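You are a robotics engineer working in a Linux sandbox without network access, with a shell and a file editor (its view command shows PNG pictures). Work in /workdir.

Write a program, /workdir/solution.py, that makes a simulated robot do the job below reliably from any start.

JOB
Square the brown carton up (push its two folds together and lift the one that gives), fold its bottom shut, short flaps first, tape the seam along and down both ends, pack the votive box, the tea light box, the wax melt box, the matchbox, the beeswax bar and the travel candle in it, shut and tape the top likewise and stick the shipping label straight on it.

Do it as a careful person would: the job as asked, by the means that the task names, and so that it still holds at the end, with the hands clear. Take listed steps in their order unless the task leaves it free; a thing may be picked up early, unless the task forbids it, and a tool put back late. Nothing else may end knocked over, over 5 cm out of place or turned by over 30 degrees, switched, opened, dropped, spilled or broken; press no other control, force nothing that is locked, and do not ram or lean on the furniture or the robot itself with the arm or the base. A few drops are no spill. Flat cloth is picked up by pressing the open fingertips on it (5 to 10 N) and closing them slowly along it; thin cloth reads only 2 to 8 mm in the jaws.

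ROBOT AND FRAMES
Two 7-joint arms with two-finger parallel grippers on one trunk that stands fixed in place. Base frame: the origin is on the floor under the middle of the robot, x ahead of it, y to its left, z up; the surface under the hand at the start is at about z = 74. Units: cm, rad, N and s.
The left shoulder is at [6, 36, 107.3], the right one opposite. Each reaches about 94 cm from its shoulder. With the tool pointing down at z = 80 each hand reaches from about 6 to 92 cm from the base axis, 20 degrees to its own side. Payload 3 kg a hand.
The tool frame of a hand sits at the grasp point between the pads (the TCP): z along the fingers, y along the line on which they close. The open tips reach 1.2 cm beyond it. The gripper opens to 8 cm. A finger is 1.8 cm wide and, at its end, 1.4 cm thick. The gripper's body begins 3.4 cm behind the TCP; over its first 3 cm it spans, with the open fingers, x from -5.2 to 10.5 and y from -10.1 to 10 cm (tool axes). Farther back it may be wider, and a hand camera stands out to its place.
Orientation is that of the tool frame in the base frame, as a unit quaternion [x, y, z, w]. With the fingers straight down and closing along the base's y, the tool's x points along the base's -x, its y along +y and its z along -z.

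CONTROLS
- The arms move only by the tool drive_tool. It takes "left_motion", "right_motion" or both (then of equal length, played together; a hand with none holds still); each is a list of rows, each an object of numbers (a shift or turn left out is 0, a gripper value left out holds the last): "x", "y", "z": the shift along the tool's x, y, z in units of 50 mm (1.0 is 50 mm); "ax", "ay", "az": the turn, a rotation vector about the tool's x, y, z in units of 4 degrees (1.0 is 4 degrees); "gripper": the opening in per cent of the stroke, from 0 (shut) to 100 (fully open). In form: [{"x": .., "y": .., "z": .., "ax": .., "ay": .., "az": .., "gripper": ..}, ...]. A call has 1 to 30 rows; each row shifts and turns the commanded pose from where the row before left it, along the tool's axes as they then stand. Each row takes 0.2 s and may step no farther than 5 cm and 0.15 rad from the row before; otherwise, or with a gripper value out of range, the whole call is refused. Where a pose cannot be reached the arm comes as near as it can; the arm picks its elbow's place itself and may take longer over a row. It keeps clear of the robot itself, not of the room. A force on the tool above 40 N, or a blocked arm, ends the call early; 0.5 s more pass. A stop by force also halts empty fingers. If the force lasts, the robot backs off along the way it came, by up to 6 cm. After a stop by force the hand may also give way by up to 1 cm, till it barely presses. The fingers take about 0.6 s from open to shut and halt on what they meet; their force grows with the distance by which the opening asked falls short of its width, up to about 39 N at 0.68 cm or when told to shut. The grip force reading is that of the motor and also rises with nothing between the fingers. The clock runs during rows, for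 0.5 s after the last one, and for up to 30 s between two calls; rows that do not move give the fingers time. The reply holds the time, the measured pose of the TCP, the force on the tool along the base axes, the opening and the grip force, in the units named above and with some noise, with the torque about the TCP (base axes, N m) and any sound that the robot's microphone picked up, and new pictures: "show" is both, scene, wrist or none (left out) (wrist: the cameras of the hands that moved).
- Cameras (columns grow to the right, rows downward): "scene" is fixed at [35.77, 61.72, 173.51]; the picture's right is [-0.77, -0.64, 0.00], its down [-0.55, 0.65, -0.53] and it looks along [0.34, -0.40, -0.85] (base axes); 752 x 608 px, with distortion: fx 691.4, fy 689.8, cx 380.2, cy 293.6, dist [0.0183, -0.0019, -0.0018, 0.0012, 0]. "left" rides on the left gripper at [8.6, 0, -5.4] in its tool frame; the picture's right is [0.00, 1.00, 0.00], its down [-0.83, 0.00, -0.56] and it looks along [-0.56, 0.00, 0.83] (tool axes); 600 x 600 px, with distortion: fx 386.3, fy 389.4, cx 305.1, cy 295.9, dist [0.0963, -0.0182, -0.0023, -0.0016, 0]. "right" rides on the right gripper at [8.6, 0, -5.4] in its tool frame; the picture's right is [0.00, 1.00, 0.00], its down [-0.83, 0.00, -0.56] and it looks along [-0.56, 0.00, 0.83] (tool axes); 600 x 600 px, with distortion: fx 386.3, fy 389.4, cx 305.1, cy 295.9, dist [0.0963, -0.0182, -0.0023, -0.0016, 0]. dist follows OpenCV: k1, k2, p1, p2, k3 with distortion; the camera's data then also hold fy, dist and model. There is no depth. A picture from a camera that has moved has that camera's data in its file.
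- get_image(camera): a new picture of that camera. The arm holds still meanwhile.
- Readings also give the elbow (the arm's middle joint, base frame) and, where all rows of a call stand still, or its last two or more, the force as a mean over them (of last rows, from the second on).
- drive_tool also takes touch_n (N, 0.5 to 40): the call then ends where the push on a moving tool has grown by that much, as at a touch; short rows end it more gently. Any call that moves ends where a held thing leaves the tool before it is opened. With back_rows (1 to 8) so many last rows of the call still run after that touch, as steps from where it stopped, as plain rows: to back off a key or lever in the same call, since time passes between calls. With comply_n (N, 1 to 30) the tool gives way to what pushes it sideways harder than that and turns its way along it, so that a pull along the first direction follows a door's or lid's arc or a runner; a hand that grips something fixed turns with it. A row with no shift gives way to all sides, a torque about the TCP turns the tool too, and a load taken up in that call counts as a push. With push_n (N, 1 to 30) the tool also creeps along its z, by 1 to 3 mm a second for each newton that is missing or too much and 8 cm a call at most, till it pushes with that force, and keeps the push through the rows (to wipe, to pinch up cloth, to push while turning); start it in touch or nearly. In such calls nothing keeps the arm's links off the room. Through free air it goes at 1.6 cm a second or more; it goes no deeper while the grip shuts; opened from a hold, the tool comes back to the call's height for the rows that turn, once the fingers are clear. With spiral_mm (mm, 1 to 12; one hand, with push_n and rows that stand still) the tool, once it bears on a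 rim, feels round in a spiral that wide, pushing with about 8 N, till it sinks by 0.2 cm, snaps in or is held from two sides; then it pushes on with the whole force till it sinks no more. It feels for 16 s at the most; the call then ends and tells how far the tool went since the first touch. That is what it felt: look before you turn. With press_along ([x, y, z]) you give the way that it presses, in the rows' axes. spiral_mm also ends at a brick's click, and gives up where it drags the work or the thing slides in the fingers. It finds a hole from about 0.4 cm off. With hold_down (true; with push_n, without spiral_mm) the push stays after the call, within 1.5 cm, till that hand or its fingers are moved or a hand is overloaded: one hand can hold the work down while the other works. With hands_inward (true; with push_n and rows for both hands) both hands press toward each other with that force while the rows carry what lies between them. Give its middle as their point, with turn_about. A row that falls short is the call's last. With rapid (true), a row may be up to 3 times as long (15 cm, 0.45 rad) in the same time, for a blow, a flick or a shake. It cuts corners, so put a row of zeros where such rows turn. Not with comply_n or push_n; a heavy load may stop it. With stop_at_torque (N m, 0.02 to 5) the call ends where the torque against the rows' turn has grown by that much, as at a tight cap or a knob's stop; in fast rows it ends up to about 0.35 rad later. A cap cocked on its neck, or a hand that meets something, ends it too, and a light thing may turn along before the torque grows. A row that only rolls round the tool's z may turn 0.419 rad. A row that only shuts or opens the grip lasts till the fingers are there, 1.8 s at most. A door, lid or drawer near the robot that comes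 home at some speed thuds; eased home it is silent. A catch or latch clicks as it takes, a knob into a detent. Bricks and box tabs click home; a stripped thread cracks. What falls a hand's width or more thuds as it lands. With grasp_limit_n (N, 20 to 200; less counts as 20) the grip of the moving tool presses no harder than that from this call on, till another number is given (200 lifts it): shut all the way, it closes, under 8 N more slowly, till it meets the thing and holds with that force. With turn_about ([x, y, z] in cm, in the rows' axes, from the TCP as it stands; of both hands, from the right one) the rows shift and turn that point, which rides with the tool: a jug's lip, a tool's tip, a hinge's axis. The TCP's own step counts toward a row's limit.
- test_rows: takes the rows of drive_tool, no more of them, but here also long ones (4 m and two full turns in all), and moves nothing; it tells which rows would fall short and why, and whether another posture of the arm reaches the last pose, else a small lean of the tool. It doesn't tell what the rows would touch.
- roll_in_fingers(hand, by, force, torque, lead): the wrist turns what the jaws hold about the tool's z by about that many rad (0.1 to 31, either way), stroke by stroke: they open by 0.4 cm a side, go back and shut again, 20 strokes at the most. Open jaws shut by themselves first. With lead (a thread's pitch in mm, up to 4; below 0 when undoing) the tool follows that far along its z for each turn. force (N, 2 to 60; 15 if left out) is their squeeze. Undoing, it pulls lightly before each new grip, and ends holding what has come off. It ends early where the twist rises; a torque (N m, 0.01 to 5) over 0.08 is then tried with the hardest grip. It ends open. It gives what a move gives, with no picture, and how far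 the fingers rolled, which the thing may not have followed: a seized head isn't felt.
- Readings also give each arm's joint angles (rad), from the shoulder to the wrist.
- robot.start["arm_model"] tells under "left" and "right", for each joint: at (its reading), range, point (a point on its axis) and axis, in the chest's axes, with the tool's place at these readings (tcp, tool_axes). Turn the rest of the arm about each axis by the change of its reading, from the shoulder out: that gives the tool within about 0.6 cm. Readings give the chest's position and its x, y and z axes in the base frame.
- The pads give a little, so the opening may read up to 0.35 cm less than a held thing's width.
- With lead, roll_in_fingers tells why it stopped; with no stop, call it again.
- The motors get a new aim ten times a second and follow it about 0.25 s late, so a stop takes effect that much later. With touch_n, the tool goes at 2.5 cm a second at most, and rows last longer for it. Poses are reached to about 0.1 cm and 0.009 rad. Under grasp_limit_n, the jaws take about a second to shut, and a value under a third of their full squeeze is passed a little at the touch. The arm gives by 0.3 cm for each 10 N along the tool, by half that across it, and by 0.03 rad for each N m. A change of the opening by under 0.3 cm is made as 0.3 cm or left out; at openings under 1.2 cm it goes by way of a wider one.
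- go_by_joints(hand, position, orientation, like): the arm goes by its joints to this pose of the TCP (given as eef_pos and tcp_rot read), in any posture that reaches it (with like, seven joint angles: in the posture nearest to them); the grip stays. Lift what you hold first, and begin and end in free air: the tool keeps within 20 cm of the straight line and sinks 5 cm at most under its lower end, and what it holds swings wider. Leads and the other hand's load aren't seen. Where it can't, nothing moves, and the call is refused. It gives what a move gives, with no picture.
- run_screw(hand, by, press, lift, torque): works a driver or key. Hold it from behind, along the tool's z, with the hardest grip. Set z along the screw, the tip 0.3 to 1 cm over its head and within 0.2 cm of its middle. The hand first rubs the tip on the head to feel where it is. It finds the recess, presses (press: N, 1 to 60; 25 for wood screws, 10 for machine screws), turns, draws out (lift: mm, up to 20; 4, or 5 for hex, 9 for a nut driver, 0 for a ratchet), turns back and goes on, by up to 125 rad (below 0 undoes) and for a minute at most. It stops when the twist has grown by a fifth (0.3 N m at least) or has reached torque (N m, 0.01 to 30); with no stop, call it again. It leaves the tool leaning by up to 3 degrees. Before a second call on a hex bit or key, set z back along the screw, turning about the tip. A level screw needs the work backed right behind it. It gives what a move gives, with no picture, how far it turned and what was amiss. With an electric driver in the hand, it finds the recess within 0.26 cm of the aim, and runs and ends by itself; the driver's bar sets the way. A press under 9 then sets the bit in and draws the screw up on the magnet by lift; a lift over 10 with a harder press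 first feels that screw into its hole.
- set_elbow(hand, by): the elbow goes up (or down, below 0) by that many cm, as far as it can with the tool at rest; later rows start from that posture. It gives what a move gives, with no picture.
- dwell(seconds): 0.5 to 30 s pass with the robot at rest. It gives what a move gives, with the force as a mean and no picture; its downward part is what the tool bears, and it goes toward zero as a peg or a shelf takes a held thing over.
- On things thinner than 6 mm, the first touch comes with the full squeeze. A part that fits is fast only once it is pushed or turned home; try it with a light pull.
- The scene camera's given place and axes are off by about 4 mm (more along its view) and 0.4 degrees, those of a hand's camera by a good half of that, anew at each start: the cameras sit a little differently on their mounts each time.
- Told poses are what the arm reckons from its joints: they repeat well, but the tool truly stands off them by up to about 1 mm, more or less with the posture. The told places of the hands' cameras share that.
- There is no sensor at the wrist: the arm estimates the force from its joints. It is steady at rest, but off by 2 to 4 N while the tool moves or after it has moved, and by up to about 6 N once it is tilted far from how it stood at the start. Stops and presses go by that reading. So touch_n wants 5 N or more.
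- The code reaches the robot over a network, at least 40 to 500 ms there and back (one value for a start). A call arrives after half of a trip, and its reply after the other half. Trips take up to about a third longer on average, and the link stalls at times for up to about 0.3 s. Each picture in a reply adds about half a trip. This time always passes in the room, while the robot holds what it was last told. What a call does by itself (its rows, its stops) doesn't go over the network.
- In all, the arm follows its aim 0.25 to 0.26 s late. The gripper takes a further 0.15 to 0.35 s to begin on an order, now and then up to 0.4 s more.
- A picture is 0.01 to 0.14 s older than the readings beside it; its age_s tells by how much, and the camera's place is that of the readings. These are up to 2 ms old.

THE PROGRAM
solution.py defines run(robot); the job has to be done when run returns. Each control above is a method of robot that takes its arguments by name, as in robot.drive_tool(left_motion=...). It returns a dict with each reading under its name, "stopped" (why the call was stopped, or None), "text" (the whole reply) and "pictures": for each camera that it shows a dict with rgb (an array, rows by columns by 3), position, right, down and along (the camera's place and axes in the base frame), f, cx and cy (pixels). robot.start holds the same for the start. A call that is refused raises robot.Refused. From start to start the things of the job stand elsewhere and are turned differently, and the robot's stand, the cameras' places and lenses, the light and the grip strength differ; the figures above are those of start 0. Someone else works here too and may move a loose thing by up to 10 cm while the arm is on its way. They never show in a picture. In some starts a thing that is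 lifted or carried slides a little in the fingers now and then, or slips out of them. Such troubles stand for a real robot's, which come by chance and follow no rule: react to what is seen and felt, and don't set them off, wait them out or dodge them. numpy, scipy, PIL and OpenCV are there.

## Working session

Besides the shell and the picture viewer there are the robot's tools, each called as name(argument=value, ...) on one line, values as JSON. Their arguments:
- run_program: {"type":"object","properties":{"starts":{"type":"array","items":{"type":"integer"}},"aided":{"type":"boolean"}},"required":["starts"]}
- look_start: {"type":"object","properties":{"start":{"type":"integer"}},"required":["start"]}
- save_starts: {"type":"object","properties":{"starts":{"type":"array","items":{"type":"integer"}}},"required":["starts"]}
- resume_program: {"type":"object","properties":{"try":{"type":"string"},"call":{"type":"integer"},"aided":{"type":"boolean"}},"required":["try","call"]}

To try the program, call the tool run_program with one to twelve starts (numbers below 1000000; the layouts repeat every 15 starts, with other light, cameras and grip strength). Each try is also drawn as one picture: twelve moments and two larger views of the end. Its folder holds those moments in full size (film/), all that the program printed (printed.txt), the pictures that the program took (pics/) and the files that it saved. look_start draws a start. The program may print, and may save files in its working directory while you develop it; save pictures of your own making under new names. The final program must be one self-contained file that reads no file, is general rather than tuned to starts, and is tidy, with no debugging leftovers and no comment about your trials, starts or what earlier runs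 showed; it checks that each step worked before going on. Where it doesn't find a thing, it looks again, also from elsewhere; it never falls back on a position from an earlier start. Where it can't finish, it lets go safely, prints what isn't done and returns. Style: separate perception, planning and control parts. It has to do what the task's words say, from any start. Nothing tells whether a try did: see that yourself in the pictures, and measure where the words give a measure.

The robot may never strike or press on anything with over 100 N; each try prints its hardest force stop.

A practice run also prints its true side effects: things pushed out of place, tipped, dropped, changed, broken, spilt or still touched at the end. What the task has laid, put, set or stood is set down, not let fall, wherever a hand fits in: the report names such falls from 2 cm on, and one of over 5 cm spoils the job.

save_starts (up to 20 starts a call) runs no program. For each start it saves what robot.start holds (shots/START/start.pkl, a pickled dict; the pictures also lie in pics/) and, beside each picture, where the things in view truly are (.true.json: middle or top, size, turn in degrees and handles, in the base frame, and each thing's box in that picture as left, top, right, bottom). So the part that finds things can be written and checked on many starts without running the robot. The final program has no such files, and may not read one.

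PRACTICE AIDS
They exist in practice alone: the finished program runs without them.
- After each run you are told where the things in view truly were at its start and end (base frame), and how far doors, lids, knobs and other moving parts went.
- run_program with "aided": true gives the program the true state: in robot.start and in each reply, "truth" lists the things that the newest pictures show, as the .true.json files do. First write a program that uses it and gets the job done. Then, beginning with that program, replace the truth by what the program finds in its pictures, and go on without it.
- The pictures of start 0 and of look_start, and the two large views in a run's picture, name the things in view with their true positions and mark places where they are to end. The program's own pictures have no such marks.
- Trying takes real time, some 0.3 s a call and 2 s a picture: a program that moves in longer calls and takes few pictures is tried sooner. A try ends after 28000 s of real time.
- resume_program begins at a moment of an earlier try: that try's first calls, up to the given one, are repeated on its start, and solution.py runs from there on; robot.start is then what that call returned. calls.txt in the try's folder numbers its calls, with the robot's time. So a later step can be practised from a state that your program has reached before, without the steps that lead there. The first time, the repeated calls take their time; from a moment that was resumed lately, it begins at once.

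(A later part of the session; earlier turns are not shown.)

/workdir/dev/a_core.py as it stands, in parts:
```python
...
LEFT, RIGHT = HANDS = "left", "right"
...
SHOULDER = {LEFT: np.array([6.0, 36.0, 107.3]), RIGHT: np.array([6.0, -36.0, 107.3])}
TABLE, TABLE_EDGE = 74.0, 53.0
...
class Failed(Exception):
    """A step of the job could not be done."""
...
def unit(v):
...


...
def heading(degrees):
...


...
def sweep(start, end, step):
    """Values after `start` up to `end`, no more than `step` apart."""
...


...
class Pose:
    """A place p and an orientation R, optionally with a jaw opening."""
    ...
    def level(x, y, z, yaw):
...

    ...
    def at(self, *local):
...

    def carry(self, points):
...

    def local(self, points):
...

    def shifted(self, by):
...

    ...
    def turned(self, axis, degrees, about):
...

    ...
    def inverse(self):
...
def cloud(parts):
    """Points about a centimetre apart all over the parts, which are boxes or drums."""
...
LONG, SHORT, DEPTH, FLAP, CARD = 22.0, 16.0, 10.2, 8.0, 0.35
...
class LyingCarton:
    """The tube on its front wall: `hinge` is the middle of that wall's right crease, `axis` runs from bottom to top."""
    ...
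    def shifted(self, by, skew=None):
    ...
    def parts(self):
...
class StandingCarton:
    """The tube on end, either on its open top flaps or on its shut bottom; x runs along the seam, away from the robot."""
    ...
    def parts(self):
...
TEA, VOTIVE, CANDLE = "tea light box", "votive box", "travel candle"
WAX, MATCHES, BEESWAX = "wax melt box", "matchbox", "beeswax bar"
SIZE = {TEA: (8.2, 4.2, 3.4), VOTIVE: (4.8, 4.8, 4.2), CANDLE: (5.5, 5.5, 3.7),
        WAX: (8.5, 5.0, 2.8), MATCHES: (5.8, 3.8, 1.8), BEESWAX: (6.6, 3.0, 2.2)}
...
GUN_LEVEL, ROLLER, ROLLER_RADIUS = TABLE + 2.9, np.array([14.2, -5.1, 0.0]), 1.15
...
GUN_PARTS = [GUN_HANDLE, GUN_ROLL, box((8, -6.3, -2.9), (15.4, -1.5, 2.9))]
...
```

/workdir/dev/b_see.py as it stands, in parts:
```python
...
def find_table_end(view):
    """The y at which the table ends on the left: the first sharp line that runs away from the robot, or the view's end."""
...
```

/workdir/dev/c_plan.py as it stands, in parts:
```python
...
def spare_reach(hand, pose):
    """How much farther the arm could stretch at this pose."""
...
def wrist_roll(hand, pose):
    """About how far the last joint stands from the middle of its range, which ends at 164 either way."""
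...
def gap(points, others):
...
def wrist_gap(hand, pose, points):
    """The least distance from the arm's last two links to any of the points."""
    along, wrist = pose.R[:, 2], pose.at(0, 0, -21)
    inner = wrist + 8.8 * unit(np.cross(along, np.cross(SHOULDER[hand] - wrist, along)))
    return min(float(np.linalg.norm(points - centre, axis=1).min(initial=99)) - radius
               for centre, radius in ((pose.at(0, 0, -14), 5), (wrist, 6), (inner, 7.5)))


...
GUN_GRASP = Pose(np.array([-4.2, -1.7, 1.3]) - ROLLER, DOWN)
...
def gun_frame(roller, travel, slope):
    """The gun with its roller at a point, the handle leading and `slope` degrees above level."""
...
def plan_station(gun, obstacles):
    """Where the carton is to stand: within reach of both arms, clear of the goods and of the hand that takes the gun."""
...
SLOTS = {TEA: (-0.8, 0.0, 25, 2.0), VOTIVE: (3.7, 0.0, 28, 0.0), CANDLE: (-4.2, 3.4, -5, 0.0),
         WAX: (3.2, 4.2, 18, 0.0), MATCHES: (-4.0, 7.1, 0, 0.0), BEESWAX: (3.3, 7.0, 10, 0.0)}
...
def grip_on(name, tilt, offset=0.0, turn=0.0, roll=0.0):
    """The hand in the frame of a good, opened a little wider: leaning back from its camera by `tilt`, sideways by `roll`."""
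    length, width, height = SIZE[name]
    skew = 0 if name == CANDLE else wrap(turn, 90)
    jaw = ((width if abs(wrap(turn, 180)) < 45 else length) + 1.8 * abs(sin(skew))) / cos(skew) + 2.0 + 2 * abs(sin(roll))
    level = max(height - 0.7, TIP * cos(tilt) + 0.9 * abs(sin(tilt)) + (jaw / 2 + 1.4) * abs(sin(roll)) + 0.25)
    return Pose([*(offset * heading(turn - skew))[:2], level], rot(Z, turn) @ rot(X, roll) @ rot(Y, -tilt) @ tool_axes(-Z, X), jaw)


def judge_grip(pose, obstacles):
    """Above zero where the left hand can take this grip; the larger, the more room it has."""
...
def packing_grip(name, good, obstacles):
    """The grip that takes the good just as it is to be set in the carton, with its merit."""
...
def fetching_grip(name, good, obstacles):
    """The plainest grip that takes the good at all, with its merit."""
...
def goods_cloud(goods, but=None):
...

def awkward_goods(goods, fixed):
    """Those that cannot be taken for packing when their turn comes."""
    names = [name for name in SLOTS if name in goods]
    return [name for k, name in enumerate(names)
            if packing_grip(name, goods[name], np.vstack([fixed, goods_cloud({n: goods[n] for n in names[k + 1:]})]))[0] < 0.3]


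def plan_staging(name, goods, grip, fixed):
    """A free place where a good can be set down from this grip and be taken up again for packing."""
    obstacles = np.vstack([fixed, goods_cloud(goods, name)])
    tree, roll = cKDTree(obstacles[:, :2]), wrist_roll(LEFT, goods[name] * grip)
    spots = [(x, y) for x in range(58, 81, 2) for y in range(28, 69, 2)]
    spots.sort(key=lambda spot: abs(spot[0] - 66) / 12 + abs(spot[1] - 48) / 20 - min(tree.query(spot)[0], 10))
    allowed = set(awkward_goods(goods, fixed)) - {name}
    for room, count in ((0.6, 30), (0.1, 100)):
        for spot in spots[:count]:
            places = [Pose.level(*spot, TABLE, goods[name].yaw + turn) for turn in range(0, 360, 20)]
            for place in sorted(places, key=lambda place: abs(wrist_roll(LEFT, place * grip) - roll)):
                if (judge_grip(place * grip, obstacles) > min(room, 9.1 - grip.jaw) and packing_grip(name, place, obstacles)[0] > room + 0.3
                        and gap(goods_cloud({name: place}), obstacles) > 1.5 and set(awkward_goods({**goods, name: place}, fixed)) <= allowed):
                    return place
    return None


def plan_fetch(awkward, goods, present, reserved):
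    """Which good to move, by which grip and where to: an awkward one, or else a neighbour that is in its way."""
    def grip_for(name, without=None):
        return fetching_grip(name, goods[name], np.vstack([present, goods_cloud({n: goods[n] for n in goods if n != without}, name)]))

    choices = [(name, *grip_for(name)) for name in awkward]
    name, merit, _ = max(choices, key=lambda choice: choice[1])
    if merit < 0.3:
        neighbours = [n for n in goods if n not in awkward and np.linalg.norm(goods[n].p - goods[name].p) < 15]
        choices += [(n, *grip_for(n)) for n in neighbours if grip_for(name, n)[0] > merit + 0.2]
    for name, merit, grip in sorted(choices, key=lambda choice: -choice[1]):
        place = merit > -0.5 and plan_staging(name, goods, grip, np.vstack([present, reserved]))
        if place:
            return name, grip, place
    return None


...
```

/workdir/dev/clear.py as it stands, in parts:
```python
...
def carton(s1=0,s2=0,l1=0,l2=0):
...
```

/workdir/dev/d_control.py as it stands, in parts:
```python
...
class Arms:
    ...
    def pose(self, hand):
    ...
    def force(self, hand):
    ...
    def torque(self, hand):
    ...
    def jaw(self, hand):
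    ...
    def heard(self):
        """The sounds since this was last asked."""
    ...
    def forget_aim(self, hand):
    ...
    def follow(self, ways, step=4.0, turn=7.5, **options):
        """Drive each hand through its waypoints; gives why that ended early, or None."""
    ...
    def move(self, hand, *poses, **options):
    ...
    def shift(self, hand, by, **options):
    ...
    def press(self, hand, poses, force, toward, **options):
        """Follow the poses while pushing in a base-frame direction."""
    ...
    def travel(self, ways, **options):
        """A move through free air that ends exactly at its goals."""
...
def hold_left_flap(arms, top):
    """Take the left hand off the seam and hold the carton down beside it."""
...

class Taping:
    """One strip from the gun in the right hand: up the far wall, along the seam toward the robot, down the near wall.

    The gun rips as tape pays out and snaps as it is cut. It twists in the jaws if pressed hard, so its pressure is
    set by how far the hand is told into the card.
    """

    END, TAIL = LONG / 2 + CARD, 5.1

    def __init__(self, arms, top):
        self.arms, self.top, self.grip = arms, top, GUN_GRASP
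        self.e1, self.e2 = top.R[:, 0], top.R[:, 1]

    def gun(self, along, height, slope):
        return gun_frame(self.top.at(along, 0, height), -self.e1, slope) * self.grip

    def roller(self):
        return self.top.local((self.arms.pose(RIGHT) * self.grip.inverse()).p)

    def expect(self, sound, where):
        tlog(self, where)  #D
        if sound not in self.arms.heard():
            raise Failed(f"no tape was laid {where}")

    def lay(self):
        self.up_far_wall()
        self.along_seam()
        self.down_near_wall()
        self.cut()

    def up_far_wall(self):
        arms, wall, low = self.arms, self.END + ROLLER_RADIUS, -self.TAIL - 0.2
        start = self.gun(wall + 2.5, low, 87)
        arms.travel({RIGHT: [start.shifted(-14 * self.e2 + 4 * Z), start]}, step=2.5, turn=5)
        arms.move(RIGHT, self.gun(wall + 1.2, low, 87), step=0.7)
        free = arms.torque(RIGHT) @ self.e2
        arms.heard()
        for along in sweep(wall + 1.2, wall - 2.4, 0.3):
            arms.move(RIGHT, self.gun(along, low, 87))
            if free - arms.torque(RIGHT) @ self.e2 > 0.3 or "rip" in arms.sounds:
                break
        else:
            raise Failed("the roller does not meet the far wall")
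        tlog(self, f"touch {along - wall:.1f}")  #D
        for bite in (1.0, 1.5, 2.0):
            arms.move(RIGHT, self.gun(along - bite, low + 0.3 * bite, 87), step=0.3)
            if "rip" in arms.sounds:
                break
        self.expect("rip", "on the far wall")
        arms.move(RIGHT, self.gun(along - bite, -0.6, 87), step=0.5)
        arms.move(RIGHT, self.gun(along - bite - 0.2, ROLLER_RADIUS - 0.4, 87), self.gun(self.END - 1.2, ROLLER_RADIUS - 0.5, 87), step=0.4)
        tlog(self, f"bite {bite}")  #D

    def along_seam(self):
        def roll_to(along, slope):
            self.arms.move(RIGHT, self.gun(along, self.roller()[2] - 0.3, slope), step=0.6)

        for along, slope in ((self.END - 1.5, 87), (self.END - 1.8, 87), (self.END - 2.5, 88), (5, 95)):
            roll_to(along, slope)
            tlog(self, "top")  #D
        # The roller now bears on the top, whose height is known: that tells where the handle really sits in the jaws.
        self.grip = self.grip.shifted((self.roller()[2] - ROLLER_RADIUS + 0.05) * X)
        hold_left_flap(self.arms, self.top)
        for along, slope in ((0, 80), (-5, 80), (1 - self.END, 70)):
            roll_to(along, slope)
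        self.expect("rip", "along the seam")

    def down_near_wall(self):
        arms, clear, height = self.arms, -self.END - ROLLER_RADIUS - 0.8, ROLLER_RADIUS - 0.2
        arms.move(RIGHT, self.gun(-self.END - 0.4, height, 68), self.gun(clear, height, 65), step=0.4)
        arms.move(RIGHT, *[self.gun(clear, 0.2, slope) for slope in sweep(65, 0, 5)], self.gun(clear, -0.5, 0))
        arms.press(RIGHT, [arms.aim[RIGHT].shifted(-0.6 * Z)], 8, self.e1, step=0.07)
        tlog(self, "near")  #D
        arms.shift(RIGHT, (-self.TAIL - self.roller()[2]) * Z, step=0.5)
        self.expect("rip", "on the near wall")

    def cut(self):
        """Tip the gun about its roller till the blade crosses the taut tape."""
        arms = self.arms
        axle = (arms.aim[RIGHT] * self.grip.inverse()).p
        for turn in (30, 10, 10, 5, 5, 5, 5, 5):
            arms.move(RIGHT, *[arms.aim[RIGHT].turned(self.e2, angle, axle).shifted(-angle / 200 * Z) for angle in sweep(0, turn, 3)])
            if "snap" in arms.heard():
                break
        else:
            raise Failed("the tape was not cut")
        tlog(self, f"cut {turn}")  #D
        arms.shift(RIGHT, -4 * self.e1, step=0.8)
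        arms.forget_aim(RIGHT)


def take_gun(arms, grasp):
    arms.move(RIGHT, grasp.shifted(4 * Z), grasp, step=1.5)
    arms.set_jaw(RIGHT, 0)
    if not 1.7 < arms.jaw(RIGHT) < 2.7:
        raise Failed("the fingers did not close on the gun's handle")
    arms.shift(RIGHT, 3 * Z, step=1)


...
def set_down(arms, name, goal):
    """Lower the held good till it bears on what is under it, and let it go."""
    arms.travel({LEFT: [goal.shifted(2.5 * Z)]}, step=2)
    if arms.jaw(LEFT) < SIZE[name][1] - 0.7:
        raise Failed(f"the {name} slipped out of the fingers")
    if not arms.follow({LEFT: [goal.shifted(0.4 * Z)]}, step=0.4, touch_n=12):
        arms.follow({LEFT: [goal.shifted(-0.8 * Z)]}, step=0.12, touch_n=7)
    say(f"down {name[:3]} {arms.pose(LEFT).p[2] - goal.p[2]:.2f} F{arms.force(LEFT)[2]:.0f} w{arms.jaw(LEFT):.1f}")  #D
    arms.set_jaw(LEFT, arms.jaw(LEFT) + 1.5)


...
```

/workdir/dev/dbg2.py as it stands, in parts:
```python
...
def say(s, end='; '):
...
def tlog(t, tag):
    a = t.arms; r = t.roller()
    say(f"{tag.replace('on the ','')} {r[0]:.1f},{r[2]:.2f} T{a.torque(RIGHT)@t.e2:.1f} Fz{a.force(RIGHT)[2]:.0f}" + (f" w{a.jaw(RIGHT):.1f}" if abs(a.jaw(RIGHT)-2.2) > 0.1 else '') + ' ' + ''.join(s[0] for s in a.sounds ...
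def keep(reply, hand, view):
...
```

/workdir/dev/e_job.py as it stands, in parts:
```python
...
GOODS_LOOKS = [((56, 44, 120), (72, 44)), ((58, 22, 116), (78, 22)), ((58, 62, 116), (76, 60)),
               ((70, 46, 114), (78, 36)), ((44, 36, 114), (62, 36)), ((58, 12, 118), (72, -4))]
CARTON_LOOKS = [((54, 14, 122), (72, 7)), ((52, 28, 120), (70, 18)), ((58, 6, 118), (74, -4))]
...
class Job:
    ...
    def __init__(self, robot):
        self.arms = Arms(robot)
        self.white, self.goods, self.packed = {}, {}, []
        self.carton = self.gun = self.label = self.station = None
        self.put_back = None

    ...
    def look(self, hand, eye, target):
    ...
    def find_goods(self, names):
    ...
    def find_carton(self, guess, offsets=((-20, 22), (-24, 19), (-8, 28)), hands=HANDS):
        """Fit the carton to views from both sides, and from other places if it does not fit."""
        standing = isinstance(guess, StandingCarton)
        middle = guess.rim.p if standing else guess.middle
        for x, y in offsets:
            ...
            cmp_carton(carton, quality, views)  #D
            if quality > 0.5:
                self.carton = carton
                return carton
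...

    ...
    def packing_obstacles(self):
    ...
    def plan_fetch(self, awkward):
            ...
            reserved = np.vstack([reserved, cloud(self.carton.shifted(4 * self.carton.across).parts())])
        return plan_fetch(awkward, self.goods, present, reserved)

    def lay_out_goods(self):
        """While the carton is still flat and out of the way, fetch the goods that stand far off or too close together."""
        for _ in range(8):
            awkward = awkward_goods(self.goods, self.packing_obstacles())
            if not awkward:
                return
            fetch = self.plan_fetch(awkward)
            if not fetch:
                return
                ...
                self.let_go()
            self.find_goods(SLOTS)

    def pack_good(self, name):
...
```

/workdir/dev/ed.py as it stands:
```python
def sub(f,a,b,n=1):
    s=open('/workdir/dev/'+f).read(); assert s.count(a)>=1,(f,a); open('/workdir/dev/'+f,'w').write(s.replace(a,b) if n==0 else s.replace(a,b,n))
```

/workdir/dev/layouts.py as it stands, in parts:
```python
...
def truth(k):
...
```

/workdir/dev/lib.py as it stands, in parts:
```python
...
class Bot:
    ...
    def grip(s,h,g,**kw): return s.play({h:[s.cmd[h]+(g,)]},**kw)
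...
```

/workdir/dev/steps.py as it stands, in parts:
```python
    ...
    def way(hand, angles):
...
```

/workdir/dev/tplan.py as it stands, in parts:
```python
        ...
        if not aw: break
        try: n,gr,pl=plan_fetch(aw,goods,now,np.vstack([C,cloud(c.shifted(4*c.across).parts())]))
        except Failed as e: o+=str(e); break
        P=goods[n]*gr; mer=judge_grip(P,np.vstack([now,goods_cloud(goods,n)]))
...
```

```bash
cd /workdir/dev; python - <<'E'
from ed import sub
sub('c_plan.py','def plan_staging(name, goods, grip, fixed):\n    """A free place where','def plan_staging(name, goods, grip, fixed, table_end):\n    """A free place on the table where')
sub('c_plan.py','for y in range(28, 69, 2)]','for y in np.arange(min(table_end - 6.5, 68), 27, -2)]')
sub('c_plan.py','def plan_fetch(awkward, goods, present, reserved):','def plan_fetch(awkward, goods, present, reserved, table_end):')
sub('c_plan.py','plan_staging(name, goods, grip, np.vstack([present, reserved]))','plan_staging(name, goods, grip, np.vstack([present, reserved]), table_end)')
sub('e_job.py','return plan_fetch(awkward, self.goods, present, reserved)','return plan_fetch(awkward, self.goods, present, reserved, self.table_end)')
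sub('e_job.py','self.carton = self.gun = self.label = self.station = None','self.carton = self.gun = self.station = self.table_end = None')
sub('e_job.py','''        self.find_goods(SLOTS)
        for eye, target in CARTON_LOOKS:''','''        self.table_end = find_table_end(self.look(LEFT, *GOODS_LOOKS[0]))
        self.find_goods(SLOTS)
        self.table_end = max(self.table_end, *(good.p[1] + 3 for good in self.goods.values()))
        say(f"end {self.table_end:.1f}")  #D
        for eye, target in CARTON_LOOKS:''')
sub('tplan.py',"cloud(c.shifted(4*c.across).parts())]))","cloud(c.shifted(4*c.across).parts())]),[67.5,67.5,67.5,57.5,57.5,67.5,78,57.5,57.5,57.5,67.5,62,57.5,67.5,57.5][k])")
sub('tplan.py',"except Failed as e: o+=str(e); break","except TypeError as e: o+=' NONE '+str(aw); break")
E
python tplan.py
```

```text
0 st8  0s
1 st8  0s
2 st8 mat:1.0 t20r0o0j2.0>58,55  1s
3 st8 tea:1.0 t0r0o0j2.0>68,37 wax:1.0 t-10r0o0j2.0>72,51 bee:1.0 t30r0o0j2.0>58,51  1s
4 st8 wax:1.0 t0r0o0j2.0>58,33 bee:1.0 t0r0o0j2.0>80,31 mat:1.0 t40r-6o2j2.2>70,51  3s
5 st8 bee:0.5 t40r0o0j3.1>80,45  1s
6 st13 tea:1.0 t40r0o1j2.0>74,58 mat:0.9 t-27r0o0j2.5>70,68 bee:0.4 t20r12o0j2.4>76,50  3s
7 st8 tra:1.0 t-20r0o0j2.0>78,49 wax:1.0 t0r0o0j2.0>80,39  1s
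8 st8 vot:1.0 t0r0o0j2.0>76,49 bee:1.0 t40r6o2j2.2>58,41 wax:0.8 t-20r6o0j2.2>80,39  2s
9 st8 vot:1.0 t0r0o0j2.0>58,49 wax:1.0 t0r0o0j2.0>58,35 mat:0.7 t-27r0o0j4.0>80,51 NONE ['beeswax bar']  12s
10 st8 wax:0.5 t-26r12o2j3.7>66,55 mat:0.3 t40r0o1j2.5>78,61  2s
11 st8 wax:1.0 t30r0o0j2.0>58,44  0s
12 st8 wax:1.0 t-10r0o0j2.0>68,35 bee:0.6 t20r0o2j2.0>64,51 mat:0.3 t50r6o1j4.7>58,31  4s
13 st8 mat:0.6 t40r0o0j2.5>58,57  1s
14 st8 wax:1.0 t30r6o3j2.2>60,33 mat:1.0 t0r0o0j2.0>78,31 vot:0.7 t50r0o1j2.0>70,31  5s
```

```bash
cd /workdir/dev; python - <<'E'
from c_plan import *
from layouts import truth
k=9;T={**truth(k+15),**truth(k)}; t=T['brown carton']; yaw=t['yaw']+90
c=LyingCarton(*(np.array(t['centre'])-11*heading(yaw+90))[:2],yaw,2)
goods={n:Pose.level(*T[n]['centre'][:2],74,T[n]['yaw']) for n in SIZE}
now=cloud(c.parts())
m,gr=fetching_grip(BEESWAX,goods[BEESWAX],np.vstack([now,goods_cloud(goods,BEESWAX)])); P=goods[BEESWAX]*gr
print(m,P.p,P.R.round(2),gr.jaw,spare_reach(LEFT,P))
C=cloud(StandingCarton(True,63,8,0,90,0,-58,0,-58).parts())
print(awkward_goods(goods,C))
for n in SLOTS: print(n,goods[n].p[:2],round(goods[n].yaw),round(packing_grip(n,goods[n],np.vstack([C,goods_cloud(goods,n)]))[0],1))
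E
```

```text
0.46743325624373144 [90.70097438 16.67209741 75.74776218] [[ 0.76  0.07  0.64]
 [ 0.05 -1.    0.04]
 [ 0.64  0.   -0.77]] 8.6 1.0674332562437314
['votive box', 'wax melt box', 'matchbox', 'beeswax bar']
tea light box [72. 38.] -92 1.0
votive box [57.7 26.8] -109 -1.6
travel candle [71.1 47.2] 75 1.0
wax melt box [80.5 40.4] -44 -0.6
matchbox [91.1 33.8] 81 -6.5
beeswax bar [91.1 16.7] 94 -7.7
```

```bash
cd /workdir/dev; python - <<'E'
from ed import sub
s=open('c_plan.py').read(); a=s.index('def plan_staging'); b=s.index('def plan_fetch')
open('c_plan.py','w').write(s[:a]+'''def plan_staging(name, goods, grip, fixed, table_end):
    """A free place on the table where a good can be set down from this grip and be taken up again for packing."""
    obstacles = np.vstack([fixed, goods_cloud(goods, name)])
    left_by_then = np.vstack([fixed, goods_cloud(packed_after(name, goods))])
    tree, roll = cKDTree(obstacles[:, :2]), wrist_roll(LEFT, goods[name] * grip)
    clearance = {(x, y): tree.query((x, y))[0] for x in np.arange(58, 82, 1.5) for y in np.arange(min(table_end - 6, 68), 26, -1.5)}
    spots = sorted((spot for spot in clearance if clearance[spot] > SIZE[name][1] / 2 + 1.2),
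                   key=lambda spot: abs(spot[0] - 66) / 12 + abs(spot[1] - 48) / 20 - min(clearance[spot], 8))
    allowed = set(awkward_goods(goods, fixed)) - {name}
    for room, count in ((0.6, 40), (0.1, 150)):
        for spot in spots[:count]:
            places = [Pose.level(*spot, TABLE, goods[name].yaw + turn) for turn in range(0, 360, 20)]
            for place in sorted(places, key=lambda place: abs(wrist_roll(LEFT, place * grip) - roll)):
                if (tree.query(goods_cloud({name: place})[:, :2])[0].min() > 1.2 and judge_grip(place * grip, obstacles) > min(room, 9.1 - grip.jaw)
                        and packing_grip(name, place, left_by_then)[0] > room + 0.3 and set(awkward_goods({**goods, name: place}, fixed)) <= allowed):
                    return place
    return None


'''+s[b:])
s=open('c_plan.py').read(); a=s.index('def awkward_goods'); b=s.index('def plan_staging')
open('c_plan.py','w').write(s[:a]+'''def packed_after(name, goods):
    return {other: pose for other, pose in goods.items() if list(SLOTS).index(other) > list(SLOTS).index(name)}


def awkward_goods(goods, fixed):
    """Those that cannot be taken for packing when their turn comes."""
    return [name for name in SLOTS if name in goods
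            and packing_grip(name, goods[name], np.vstack([fixed, goods_cloud(packed_after(name, goods))]))[0] < 0.3]


'''+s[b:])
E
python tplan.py
```

```text
0 st8  0s
1 st8  0s
2 st8 mat:1.0 t20r0o0j2.0>62,51  0s
3 st8 tea:1.0 t0r0o0j2.0>72,32 wax:1.0 t-10r0o0j2.0>73,52 bee:1.0 t30r0o0j2.0>58,52  1s
4 st8 wax:1.0 t0r0o0j2.0>72,52 bee:1.0 t0r0o0j2.0>60,35 NONE ['matchbox']  9s
5 st8 bee:0.5 t40r0o0j3.1>78,45  1s
6 st13 tea:1.0 t40r0o1j2.0>72,59 mat:0.9 t-27r0o0j2.5>80,52 bee:0.4 t20r12o0j2.4>80,66  3s
7 st8 tra:1.0 t-20r0o0j2.0>74,48 wax:1.0 t0r0o0j2.0>80,40  1s
8 st8 vot:1.0 t0r0o0j2.0>73,48 wax:1.0 t-20r6o0j2.2>80,40 bee:1.0 t40r6o2j2.2>58,42  2s
9 st8 vot:1.0 t0r0o0j2.0>60,48 wax:1.0 t0r0o0j2.0>61,38 mat:0.7 t-27r0o0j4.0>79,52 NONE ['beeswax bar']  7s
10 st8 wax:0.5 t-26r12o2j3.7>66,52 mat:0.3 t40r0o1j2.5>76,60  3s
11 st8 wax:1.0 t30r0o0j2.0>58,42  1s
12 st8 wax:1.0 t-10r0o0j2.0>67,36 bee:0.6 t20r0o2j2.0>64,52 mat:0.3 t50r6o1j4.7>58,35  4s
13 st8 mat:0.6 t40r0o0j2.5>61,56  1s
14 st8 wax:1.0 t30r6o3j2.2>64,32 mat:1.0 t0r0o0j2.0>73,52 vot:0.7 t50r0o1j2.0>64,52  3s
```

```bash
cd /workdir/dev; python - <<'E'
from ed import sub
sub('c_plan.py','''    """The least distance from the arm's last two links to any of the points."""''','''    """The least distance from the wrist and the forearm to any of the points."""''')
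sub('c_plan.py','''               for centre, radius in ((pose.at(0, 0, -14), 5), (wrist, 6), (inner, 7.5)))''','''               for centre, radius in ((pose.at(0, 0, -14), 5), (wrist, 6), (inner, 7.5), (inner + 10 * back, 6), (inner + 20 * back, 5)))''')
sub('c_plan.py','''    return min(float(np.linalg.norm(points - centre''','''    back = unit(SHOULDER[hand] - inner)
    return min(float(np.linalg.norm(points - centre''')
sub('c_plan.py','''def plan_staging(''','''def hidden_goods(goods, fixed):
    """Those that cannot even be fetched when their turn comes."""
    return [name for name in awkward_goods(goods, fixed)
            if fetching_grip(name, goods[name], np.vstack([fixed, goods_cloud(packed_after(name, goods))]))[0] < 0.6]


def plan_staging(''')
E
cat > tplan.py <<'E'
import time,pickle,sys
from c_plan import *
from layouts import truth
END=[67.5,67.5,67.5,57.5,57.5,67.5,78,57.5,57.5,57.5,67.5,57.5,57.5,67.5,57.5]
def sim(k,seed=None):
    T={**truth(k+15),**truth(k)}; t=T['brown carton']; yaw=t['yaw']+90
    c=LyingCarton(*(np.array(t['centre'])-11*heading(yaw+90))[:2],yaw,2)
    g=T.get('red tape gun'); gun=Pose.level(*g['centre'][:2],GUN_LEVEL,g['yaw']) if g else Pose.level(74,-22,GUN_LEVEL,5)
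    goods={n:Pose.level(*T[n]['centre'][:2],74,T[n]['yaw']) for n in SIZE}
    t0=time.time(); G=cloud([gun.carry(p) for p in GUN_PARTS]); st=plan_station(gun,G); o=f"{k}"
    C=cloud(StandingCarton(True,*st.p[:2],0,90,0,-58,0,-58).parts()); now=np.vstack([G,cloud(c.parts())])
    if seed is not None:
        r=np.random.default_rng(seed*15+k); n=list(SIZE)[r.integers(6)]
        while 1:
            p=goods[n].p+r.uniform(4,10)*heading(r.uniform(0,360)); P=Pose.level(*p,goods[n].yaw+r.uniform(-25,25))
            if gap(goods_cloud({n:P}),np.vstack([now,goods_cloud(goods,n)]))>1.5 and 57<p[0]<95 and p[1]<END[k]-4: break
        goods[n]=P; o+=f" [{n[:3]} {p[0]:.0f},{p[1]:.0f} D{np.linalg.norm((p-SHOULDER[LEFT])[:2]):.0f}]"
    def do(f,now):
        nonlocal o
        n,gr,pl=f; mer=judge_grip(goods[n]*gr,np.vstack([now,goods_cloud(goods,n)]))
        o+=f" {n[:3]}:{mer:.1f}t{math.degrees(math.asin(gr.R[2,0])):.0f}r{math.degrees(math.asin(gr.R[2,1])):.0f}>{pl.p[0]:.0f},{pl.p[1]:.0f}"; goods[n]=pl
    for i in range(7):
        aw=hidden_goods(goods,C)
        f=aw and plan_fetch(aw,goods,now,np.vstack([C,cloud(c.shifted(4*c.across).parts())]),END[k])
        if not f: break
        do(f,now)
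    o+=' |'; ok=True
    for n in SLOTS:
        for i in range(4):
            if packing_grip(n,goods[n],np.vstack([C,goods_cloud(goods,n)]))[0]>0: break
            f=plan_fetch([n],goods,np.vstack([G,C]),C,END[k])
            if not f: o+=f' NONE {n}'; ok=False; break
            do(f,C)
        del goods[n]
    return ok,o+f" {time.time()-t0:.0f}s"
if len(sys.argv)<2:
    for k in range(15): print(sim(k)[1])
else:
    n=0
    for s in range(int(sys.argv[1]),int(sys.argv[2])):
        for k in range(15):
            ok,o=sim(k,s); n+=1
            if not ok: print(o,flush=True)
    print(n,'cases')
E
python tplan.py
```

```text
0 | 0s
1 | 0s
2 | mat:1.0t-20r0>66,48 0s
3 bee:0.9t30r0>72,52 | tea:1.0t0r0>72,32 wax:1.0t-10r0>62,47 2s
4 mat:0.6t40r0>72,52 | wax:1.0t-20r0>66,41 bee:1.0t-10r0>66,48 2s
5 bee:0.5t40r0>78,45 | 2s
6 mat:0.9t-27r0>72,58 bee:0.4t20r12>68,68 | tea:1.0t40r0>80,62 6s
7 tra:1.0t-20r0>74,48 wax:1.0t0r0>80,40 | 11s
8 bee:1.0t40r6>73,48 | vot:0.9t-10r0>66,40 wax:1.0t-20r6>62,48 2s
9 bee:0.5t40r0>60,48 | vot:1.0t-20r0>66,38 wax:1.0t0r0>70,48 mat:0.7t-27r0>70,48 2s
10 wax:0.5t-26r12>66,52 mat:0.3t40r0>76,60 | 5s
11 | wax:1.0t30r0>62,48 0s
12 bee:0.6t20r0>67,36 mat:0.3t50r6>64,52 | wax:1.0t-10r0>74,47 5s
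13 mat:0.6t40r0>61,56 | 1s
14 wax:1.0t30r6>64,32 vot:0.6t50r0>64,52 | mat:0.9t-27r0>68,48 7s
```

```bash
cd /workdir/dev; (OMP_NUM_THREADS=1 timeout 550 python tplan.py 0 4 > /tmp/tplan.txt 2>&1 &) ; python - <<'E'
from ed import sub
sub('e_job.py','''"""While the carton is still flat and out of the way, fetch the goods that stand far off or too close together."""''','''"""While the carton is still flat, fetch the goods that the hand could not get at once it stands."""''')
sub('e_job.py','''            awkward = awkward_goods(self.goods, self.packing_obstacles())
            if not awkward:
                return
            fetch = self.plan_fetch(awkward)
''','''            hidden = hidden_goods(self.goods, self.packing_obstacles())
            fetch = hidden and self.plan_fetch(hidden)
''')
sub('d_control.py','''        arms.move(RIGHT, self.gun(along - bite, -0.6, 87), step=0.5)
        arms.move(RIGHT, self.gun(along - bite - 0.2, ROLLER_RADIUS - 0.4, 87), self.gun(self.END - 1.2, ROLLER_RADIUS - 0.5, 87), step=0.4)
        tlog(self, f"bite {bite}")  #D
''','''        # The roller would wedge on the corner, so it passes over it with room to spare.
        clear = ROLLER_RADIUS + 0.8
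        arms.move(RIGHT, self.gun(along - bite, clear, 87), step=0.5)
        tlog(self, f"bite {bite}")  #D
        arms.move(RIGHT, self.gun(self.END - 0.7, clear, 87), self.gun(self.END - 0.9, ROLLER_RADIUS - 0.2, 87), step=0.4)
        tlog(self, "over")  #D
''')
sub('d_control.py','''            self.arms.move(RIGHT, self.gun(along, self.roller()[2] - 0.3, slope), step=0.6)

        for along, slope in ((self.END - 1.5, 87), (self.END - 1.8, 87), (self.END - 2.5, 88), (5, 95)):''','''            self.arms.move(RIGHT, self.gun(along, self.roller()[2] - 0.3, slope), step=0.6)
            if self.arms.jaw(RIGHT) > self.handle + 0.25:
                raise Failed("the roller is caught on the carton")

        for along, slope in ((self.END - 1.1, 87), (self.END - 1.4, 87), (self.END - 2.2, 88), (5, 95)):''')
sub('d_control.py','''        self.arms, self.top, self.grip = arms, top, GUN_GRASP
''','''        self.arms, self.top, self.grip, self.handle = arms, top, GUN_GRASP, arms.jaw(RIGHT)
''')
sub('c_plan.py','''    level = max(height - 0.7,''','''    level = max(height - (0.3 if name == TEA and offset > 0 else 0.7),''')
sub('d_control.py','''    if not arms.follow({LEFT: [goal.shifted(0.4 * Z)]}, step=0.4, touch_n=12):
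        arms.follow({LEFT: [goal.shifted(-0.8 * Z)]}, step=0.12, touch_n=7)
''','''    if not arms.follow({LEFT: [goal.shifted(0.5 * Z)]}, step=0.4, touch_n=10):
        arms.follow({LEFT: [goal.shifted(-0.8 * Z)]}, step=0.12, touch_n=7)
''')
sub('e_job.py','''            if quality > 0.5:
                self.carton = carton''','''            if quality > 0.5 and carton.values[0] > TABLE_EDGE:
                self.carton = carton''')
E
python build.py resume="('063_start0',333)" abort=True
```

```text
1856 lines
```

resume_program(try="063_start0", call=333, aided=true)

```text
start 0: the program ran to its end; ended at 798 s after 80 calls; force stops 1, the hardest at 43 N; side effects: pc carton front top is still touched; pc gun is still touched; picture: runs/064_start0/film.png
truly, at the start (base frame, cm): brown carton middle [65.7, 14.7, 74.2], turned -67.0 degrees; votive box middle [60.0, 33.2, 76.1], turned 134.0 degrees; brown carton inside top [61.6, 12.9, 82.3], turned -67.0 degrees; tea light box middle [83.7, 56.4, 75.7], turned -113.0 degrees; wax melt box middle [70.6, 45.7, 75.4], turned 22.0 degrees; matchbox middle [72.3, 35.0, 74.9], turned -101.0 degrees; beeswax bar middle [84.7, 29.0, 75.1], turned 24.0 degrees; travel candle middle [54.7, 49.6, 75.8], turned 47.0 degrees; shipping label middle [84.8, -36.6, 81.5], turned -86.0 degrees; brown carton back bottom flap middle [63.5, -3.6, 75.1], turned to 0.0 degrees (shut 90.0, open 0.0); brown carton back wall middle [72.0, 0.0, 75.1], turned to 178.0 degrees (shut 90.0, open 0.0); brown carton front bottom flap middle [57.3, 11.1, 74.2], turned to 0.0 degrees (shut 90.0, open 0.0); brown carton left bottom flap middle [56.5, 14.0, 74.8], turned to 0.0 degrees (shut 90.0, open 0.0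); brown carton back top flap middle [80.4, 3.5, 75.1], turned to 0.0 degrees (shut 90.0, open 0.0); brown carton left wall middle [64.5, 17.4, 74.8], turned to 2.0 degrees (shut 90.0, open 0.0); red tape gun middle [80.3, -19.6, 76.9], turned -4.0 degrees
truly, at the end (base frame, cm): brown carton middle [64.8, 17.8, 79.2], turned 18.0 degrees; votive box middle [67.0, 13.7, 76.4], turned 19.0 degrees; brown carton inside top [67.4, 10.0, 74.8], turned 18.0 degrees; tea light box middle [69.6, 7.0, 76.1], turned -70.0 degrees; wax melt box middle [66.7, 13.2, 79.9], turned -71.0 degrees; matchbox middle [69.1, 6.2, 82.3], turned -71.0 degrees; beeswax bar middle [66.7, 13.3, 82.4], turned 109.0 degrees; travel candle middle [69.2, 6.1, 79.6], turned 37.0 degrees; shipping label middle [84.8, -36.6, 81.5], turned -86.0 degrees; brown carton front top flap middle [66.1, 13.9, 84.3], turned to 90.3 degrees (shut 90.0, open 0.0); brown carton left top flap middle [60.9, 8.0, 83.9], turned to 90.0 degrees (shut 90.0, open 0.0); red tape gun middle [43.7, 7.2, 92.7], turned -5.0 degrees; brown carton back top flap middle [69.2, 6.3, 84.3], turned to 90.2 degrees (shut 90.0, open 0.0); brown carton right top flap middle [74.5, 12.2, 83.9], turned to 90.0 degrees (shut 90.0, open 0.0); brown carton left wall middle [57.0, 6.6, 79.2], turned to 87.7 degrees (shut 90.0, open 0.0); brown carton left bottom flap middle [60.9, 8.0, 74.5], turned to 89.7 degrees (shut 90.0, open 0.0)
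truly, parts that move: brown carton back bottom flap turns from 90 (shut) to 0 (open) degrees: 0 at the start, -2.8 to 90.3 on the way, 90 at the end; brown carton back wall turns from 90 (shut) to 0 (open) degrees: 178 at the start, 45 to 178 on the way, 92.3 at the end; brown carton front bottom flap turns from 90 (shut) to 0 (open) degrees: 0 at the start, -1.5 to 90.3 on the way, 90 at the end; brown carton left bottom flap turns from 90 (shut) to 0 (open) degrees: 0 at the start, 0 to 125.4 on the way, 89.7 at the end; brown carton back top flap turns from 90 (shut) to 0 (open) degrees: 0 at the start, -89.8 to 90.3 on the way, 90.2 at the end; brown carton left wall turns from 90 (shut) to 0 (open) degrees: 2 at the start, 2 to 135 on the way, 87.7 at the end; brown carton left top flap turns from 90 (shut) to 0 (open) degrees: 0 at the start, 0 to 119.2 on the way, 90 at the end; brown carton front top flap turns from 90 (shut) to 0 (open) degrees: 0 at the start, -90.9 to 90.3 on the way, 90.3 at the end
Trying again: stopped in row 4 (right hand): the force on the tool passed its limit at 43 N (the readings are from after the stop); the commanded pose is now the measured one
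```

```bash
cd /workdir; cat runs/064_start0/log.txt; echo; cat /tmp/tplan.txt; ls runs/064_start0/film; python dev/mont.py 3 460 runs/064_start0/film/0{6,7,8,9}_*.png runs/064_start0/film/1*.png
```

```text
[333] shut: C@339 q0.92 63.4,7.5,1,92,0,-58,0,-55 e0.3,-0.1,1 th88 b-53f-54l1r0; confirm 0.94; C@355 q0.92 63.0,7.4,0,93,89,-58,78,-54 e0.2,-0.2,0 th88 b-53f-54l63r67; confirm 1.00; C@376 q1.00 63.0,6.9,-0,93,84,90,90,95 e-0.1,-0.2,1 th88 b90f90l90r90; gun q0.76; gun q0.81; touch -0.3 12.5,-5.22 T-0.5 Fz-7 ; far wall 12.0,-4.92 T-1.1 Fz-7 rsr; bite 1.0 11.1,2.07 T0.1 Fz-7 rr; over 10.4,1.49 T0.1 Fz1 rr; top 10.2,1.48 T0.0 Fz-1 rr; top 9.9,1.49 T0.2 Fz0 rr; top 9.1,1.48 T-0.0 Fz0 rr; top 4.8,1.50 T0.1 Fz-1 rrr; along the seam -10.4,1.79 T0.1 Fz-5 rrrrrsrr; near -12.7,0.09 T-0.9 Fz2 rr; near wall -12.7,-4.65 T-1.4 Fz4 w2.7 rr; !413 cut<lay: stopped in row 4 (right hand): the force on the tool passed its limit at 43 N (the readings are from after the stop); the commande; 
FAILED@413 stopped in row 4 (right hand): the force on the tool passed its limit  shut_and_tape:1782 lay:1265 cut:1323 move:1011;  L[63.9,13.7,86.0]F[0,1,4]w7.9 R[39.3,6.3,94.4]F[4,2,-7]w2.2; 
10 [mat 93,10 D91] wax:0.5t-26r12>66,52 | NONE matchbox 3s
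9 [bee 93,9 D91] | vot:1.0t-20r0>66,38 wax:1.0t0r0>66,48 mat:0.7t-27r0>66,48 NONE beeswax bar 2s
10 [wax 93,50 D88] mat:0.3t40r0>66,52 | NONE wax melt box 4s
60 cases
00_0s.png
01_35s.png
02_61s.png
03_97s.png
04_143s.png
05_178s.png
06_254s.png
07_320s.png
08_448s.png
09_618s.png
10_686s.png
11_798s.png
```

View /workdir/dev/m.png

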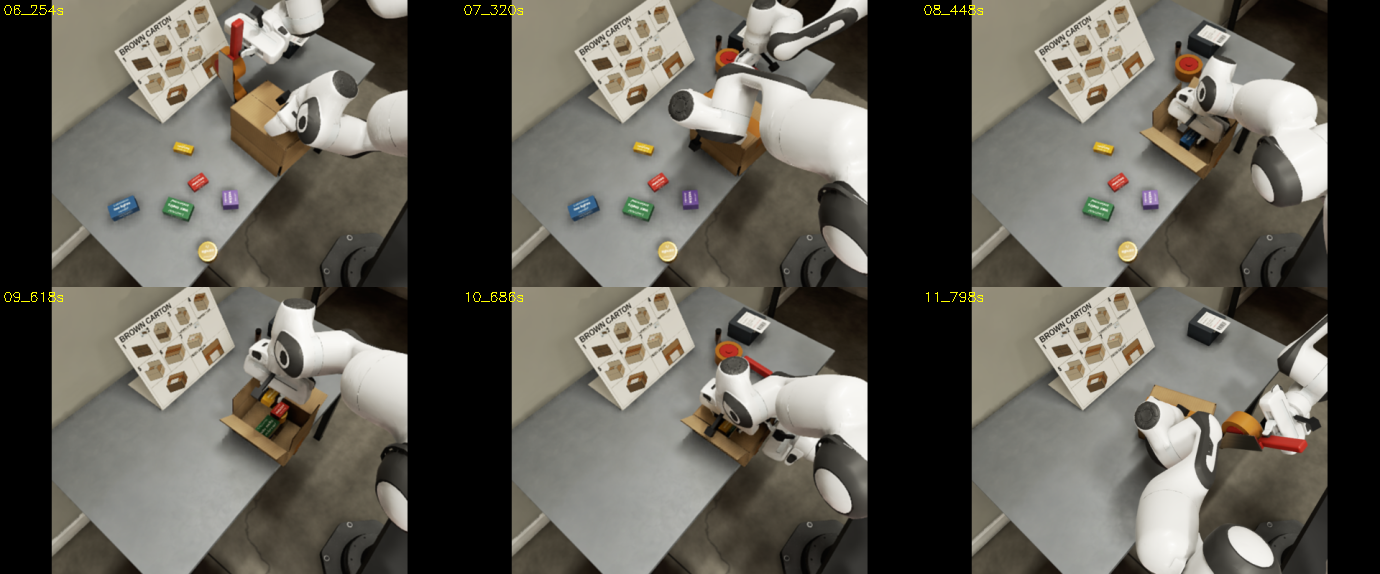

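```bash
cd /workdir/dev; python - <<'E'
s=open('d_control.py').read(); a=s.index('class Taping'); b=s.index('def take_gun')
open('d_control.py','w').write(s[:a]+'''class Taping:
    """One strip from the gun in the right hand: up the far wall, along the seam toward the robot, down the near wall.

    The gun rips as tape pays out and snaps as it is cut. It twists in the jaws if pressed hard, so its pressure is
    set by how far the hand is told into the card, and it passes both corners with room to spare.
    """

    END, TAIL = LONG / 2 + CARD, 5.0

    def __init__(self, arms, top):
        self.arms, self.top, self.grip, self.handle = arms, top, GUN_GRASP, arms.jaw(RIGHT)
        self.e1, self.e2 = top.R[:, 0], top.R[:, 1]
        self.attached = False

    def gun(self, along, height, slope):
        return gun_frame(self.top.at(along, 0, height), -self.e1, slope) * self.grip

    def roller(self):
        return self.top.local((self.arms.pose(RIGHT) * self.grip.inverse()).p)

    def roll(self, *stations, **options):
        """Take the roller through places (along, height, slope); gives whether tape paid out on the way."""
        self.arms.move(RIGHT, *[self.gun(*station) for station in stations], **options)
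        return self.listen()

    def listen(self):
        tlog(self, "")  #D
        sounds = [sound for sound in self.arms.heard() if sound in ("rip", "snap")]
        self.attached = sounds[-1] == "rip" if sounds else self.attached
        if abs(self.arms.jaw(RIGHT) - self.handle) > 0.3:
            raise Failed("the gun has turned in the fingers")
        return "rip" in sounds

    def lay(self):
        self.up_far_wall()
        self.along_seam()
        self.down_near_wall()
        self.cut()

    def up_far_wall(self):
        arms, wall, low = self.arms, self.END + ROLLER_RADIUS, -self.TAIL - 0.2
        start = self.gun(wall + 2.5, low, 87)
        arms.travel({RIGHT: [start.shifted(-14 * self.e2 + 4 * Z), start]}, step=2.5, turn=5)
        self.roll((wall + 1.2, low, 87), step=0.7)
        free = arms.torque(RIGHT) @ self.e2
        for along in sweep(wall + 1.2, wall - 2.4, 0.3):
            if self.roll((along, low, 87)) or free - arms.torque(RIGHT) @ self.e2 > 0.3:
                break
        else:
            raise Failed("the roller does not meet the far wall")
        say("|touch")  #D
        for bite in (1.0, 1.5, 2.0):
            self.roll((along - bite, low + 0.3 * bite, 87), step=0.3)
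            if self.attached:
                break
        if not self.roll((along - bite, ROLLER_RADIUS + 0.8, 87), step=0.5):
            raise Failed("no tape was laid on the far wall")

    def along_seam(self):
        say("|top")  #D
        self.roll((self.END - 0.7, ROLLER_RADIUS + 0.8, 87), (self.END - 0.9, ROLLER_RADIUS - 0.3, 87), step=0.4)
        for along, slope in ((self.END - 1.2, 87), (self.END - 2.0, 88), (5, 95)):
            self.roll((along, self.roller()[2] - 0.3, slope), step=0.6)
        # The roller now bears on the top, whose height is known: that tells where the handle really sits in the jaws.
        self.grip = self.grip.shifted((ROLLER_RADIUS - 0.05 - self.roller()[2]) * X)
        hold_left_flap(self.arms, self.top)
        height = ROLLER_RADIUS - 0.4
        if not self.roll((0, height, 80), (-5, height, 80), (1 - self.END, height, 70), step=0.6):
            raise Failed("no tape was laid along the seam")

    def down_near_wall(self):
        say("|near")  #D
        arms, clear, height = self.arms, -self.END - ROLLER_RADIUS - 1.0, ROLLER_RADIUS - 0.2
        self.roll((-self.END - 0.4, height, 68), (clear, height, 65), step=0.4)
        self.roll(*[(clear, 0.2, slope) for slope in sweep(65, 0, 5)], (clear, -0.5, 0))
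        arms.press(RIGHT, [arms.aim[RIGHT].shifted(-0.7 * Z)], 8, self.e1, step=0.07)
        self.listen()
        if self.roller()[2] > -0.6:
            raise Failed("the roller is caught on the near corner")
        arms.shift(RIGHT, (-self.TAIL - self.roller()[2]) * Z, step=0.5)
        if not self.listen():
            raise Failed("no tape was laid on the near wall")

    def cut(self):
        """Tip the gun about its roller till the blade crosses the taut tape."""
        say("|cut")  #D
        arms = self.arms
        axle = (arms.aim[RIGHT] * self.grip.inverse()).p
        for turn in (30, 10, 10, 5, 5, 5, 5, 5):
            if not self.attached:
                break
            arms.move(RIGHT, *[arms.aim[RIGHT].turned(self.e2, angle, axle).shifted(-angle / 200 * Z) for angle in sweep(0, turn, 3)])
            self.listen()
        if self.attached:
            raise Failed("the tape was not cut")
        arms.shift(RIGHT, -4 * self.e1, step=0.8)
        arms.forget_aim(RIGHT)


'''+s[b:])
from ed import sub
sub('dbg2.py','''    say(f"{tag.replace('on the ','')} {r[0]:.1f},{r[2]:.2f} T{a.torque(RIGHT)@t.e2:.1f} Fz{a.force(RIGHT)[2]:.0f}" + (f" w{a.jaw(RIGHT):.1f}" if abs(a.jaw(RIGHT)-2.2) > 0.1 else '') + ' ' + ''.join(s[0] for s in a.sounds))''',
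'''    if r[0] > 12.8 and not a.sounds: return
    say(f"{r[0]:.1f},{r[2]:.1f}T{a.torque(RIGHT)@t.e2:.1f}F{a.force(RIGHT)[2]:.0f}" + (f"w{a.jaw(RIGHT):.1f}" if abs(a.jaw(RIGHT)-2.2) > 0.1 else '') + ''.join(s[0] for s in a.sounds), end=' ')''')
E
python build.py resume="('063_start0',333)" abort=True
```

```text
1860 lines
```

resume_program(try="063_start0", call=333, aided=true)

```text
start 0: the program ran to its end; ended at 907 s after 134 calls; force stops 0; side effects: none; picture: runs/065_start0/film.png
truly, at the start (base frame, cm): brown carton middle [65.7, 14.7, 74.2], turned -67.0 degrees; votive box middle [60.0, 33.2, 76.1], turned 134.0 degrees; brown carton inside top [61.6, 12.9, 82.3], turned -67.0 degrees; tea light box middle [83.7, 56.4, 75.7], turned -113.0 degrees; wax melt box middle [70.6, 45.7, 75.4], turned 22.0 degrees; matchbox middle [72.3, 35.0, 74.9], turned -101.0 degrees; beeswax bar middle [84.7, 29.0, 75.1], turned 24.0 degrees; travel candle middle [54.7, 49.6, 75.8], turned 47.0 degrees; shipping label middle [84.8, -36.6, 81.5], turned -86.0 degrees; brown carton back bottom flap middle [63.5, -3.6, 75.1], turned to 0.0 degrees (shut 90.0, open 0.0); brown carton back wall middle [72.0, 0.0, 75.1], turned to 178.0 degrees (shut 90.0, open 0.0); brown carton front bottom flap middle [57.3, 11.1, 74.2], turned to 0.0 degrees (shut 90.0, open 0.0); brown carton left bottom flap middle [56.5, 14.0, 74.8], turned to 0.0 degrees (shut 90.0, open 0.0); brown carton back top flap middle [80.4, 3.5, 75.1], turned to 0.0 degrees (shut 90.0, open 0.0); brown carton left wall middle [64.5, 17.4, 74.8], turned to 2.0 degrees (shut 90.0, open 0.0); red tape gun middle [80.3, -19.6, 76.9], turned -4.0 degrees
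truly, at the end (base frame, cm): brown carton middle [62.9, 14.9, 79.2], turned -3.0 degrees; shipping label middle [62.7, 3.4, 84.5], turned -93.0 degrees
truly, parts that move: brown carton back bottom flap turns from 90 (shut) to 0 (open) degrees: 0 at the start, 0 to 90.1 on the way, 90 at the end; brown carton back wall turns from 90 (shut) to 0 (open) degrees: 178 at the start, 92.3 to 178 on the way, 92.3 at the end; brown carton front bottom flap turns from 90 (shut) to 0 (open) degrees: 0 at the start, 0 to 90.1 on the way, 90 at the end; brown carton left bottom flap turns from 90 (shut) to 0 (open) degrees: 0 at the start, 0 to 89.8 on the way, 89.7 at the end; brown carton back top flap turns from 90 (shut) to 0 (open) degrees: 0 at the start, -54.9 to 90.3 on the way, 90.1 at the end; brown carton left wall turns from 90 (shut) to 0 (open) degrees: 2 at the start, 2 to 87.7 on the way, 87.7 at the end; brown carton front top flap turns from 90 (shut) to 0 (open) degrees: -54.5 at the start, -54.5 to 90.3 on the way, 90.3 at the end; brown carton right top flap turns from 90 (shut) to 0 (open) degrees: 0.1 at the start, 0.1 to 129.8 on the way, 90 at the end
The carton is packed, taped and labelled.
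```

```bash
cd /workdir; cat runs/065_start0/log.txt
```

```text
[333] shut: C@339 q0.91 63.3,7.5,1,92,0,-58,1,-55 e0.3,-0.1,1 th88 b-53f-54l1r0; confirm 0.92; C@354 q0.95 62.8,7.5,0,92,88,-58,78,-54 e0.1,-0.3,0 th88 b-53f-54l62r68; confirm 1.00; C@375 q1.00 62.4,6.5,-3,93,82,97,90,95 e-0.0,-0.2,1 th88 b90f90l90r90; gun q0.76; gun q0.81; 12.7,-5.0T0.1F-6 12.5,-5.2T-0.2F-5r |touch; 12.3,-4.8T-1.1F-6sr 11.5,2.1T0.1F-8r |top; 10.4,1.5T0.0F5r 10.1,1.5T-0.0F0 9.3,1.5T0.2F-0 4.9,1.5T0.3F2r -10.4,1.1T0.1F-2rrrrrr |near; -13.7,1.2T0.1F-7 -13.6,-0.4T0.3F-6 -12.4,-1.3T0.4F-4r -12.3,-5.2T0.5F-5r |cut; -12.3,-5.4T1.0F-6sr -12.2,-5.3T0.9F-6 -12.4,-5.3T1.0F-7s C@425 q0.80 62.9,6.7,-3,92,88,122,90,91 e0.1,0.0,0 th88 b90f90l90r90; 
[425] stick: C@429 q0.82 62.9,6.8,-3,92,89,127,90,90 e0.1,0.1,-0 th88 b90f90l90r90; lab e-0.4,0.0,1 q0.99; lab e0.3,-0.2,1 q0.99; label F[-7,0,22]w7.9 F[4,2,6]w0.0; smoothed F[-4,0,23]w7.9 F[8,0,9]w0.0; lab e-0.2,-0.4,-0 q0.99; label off [-0.1 -3.8  0. ] -0.0; 
```

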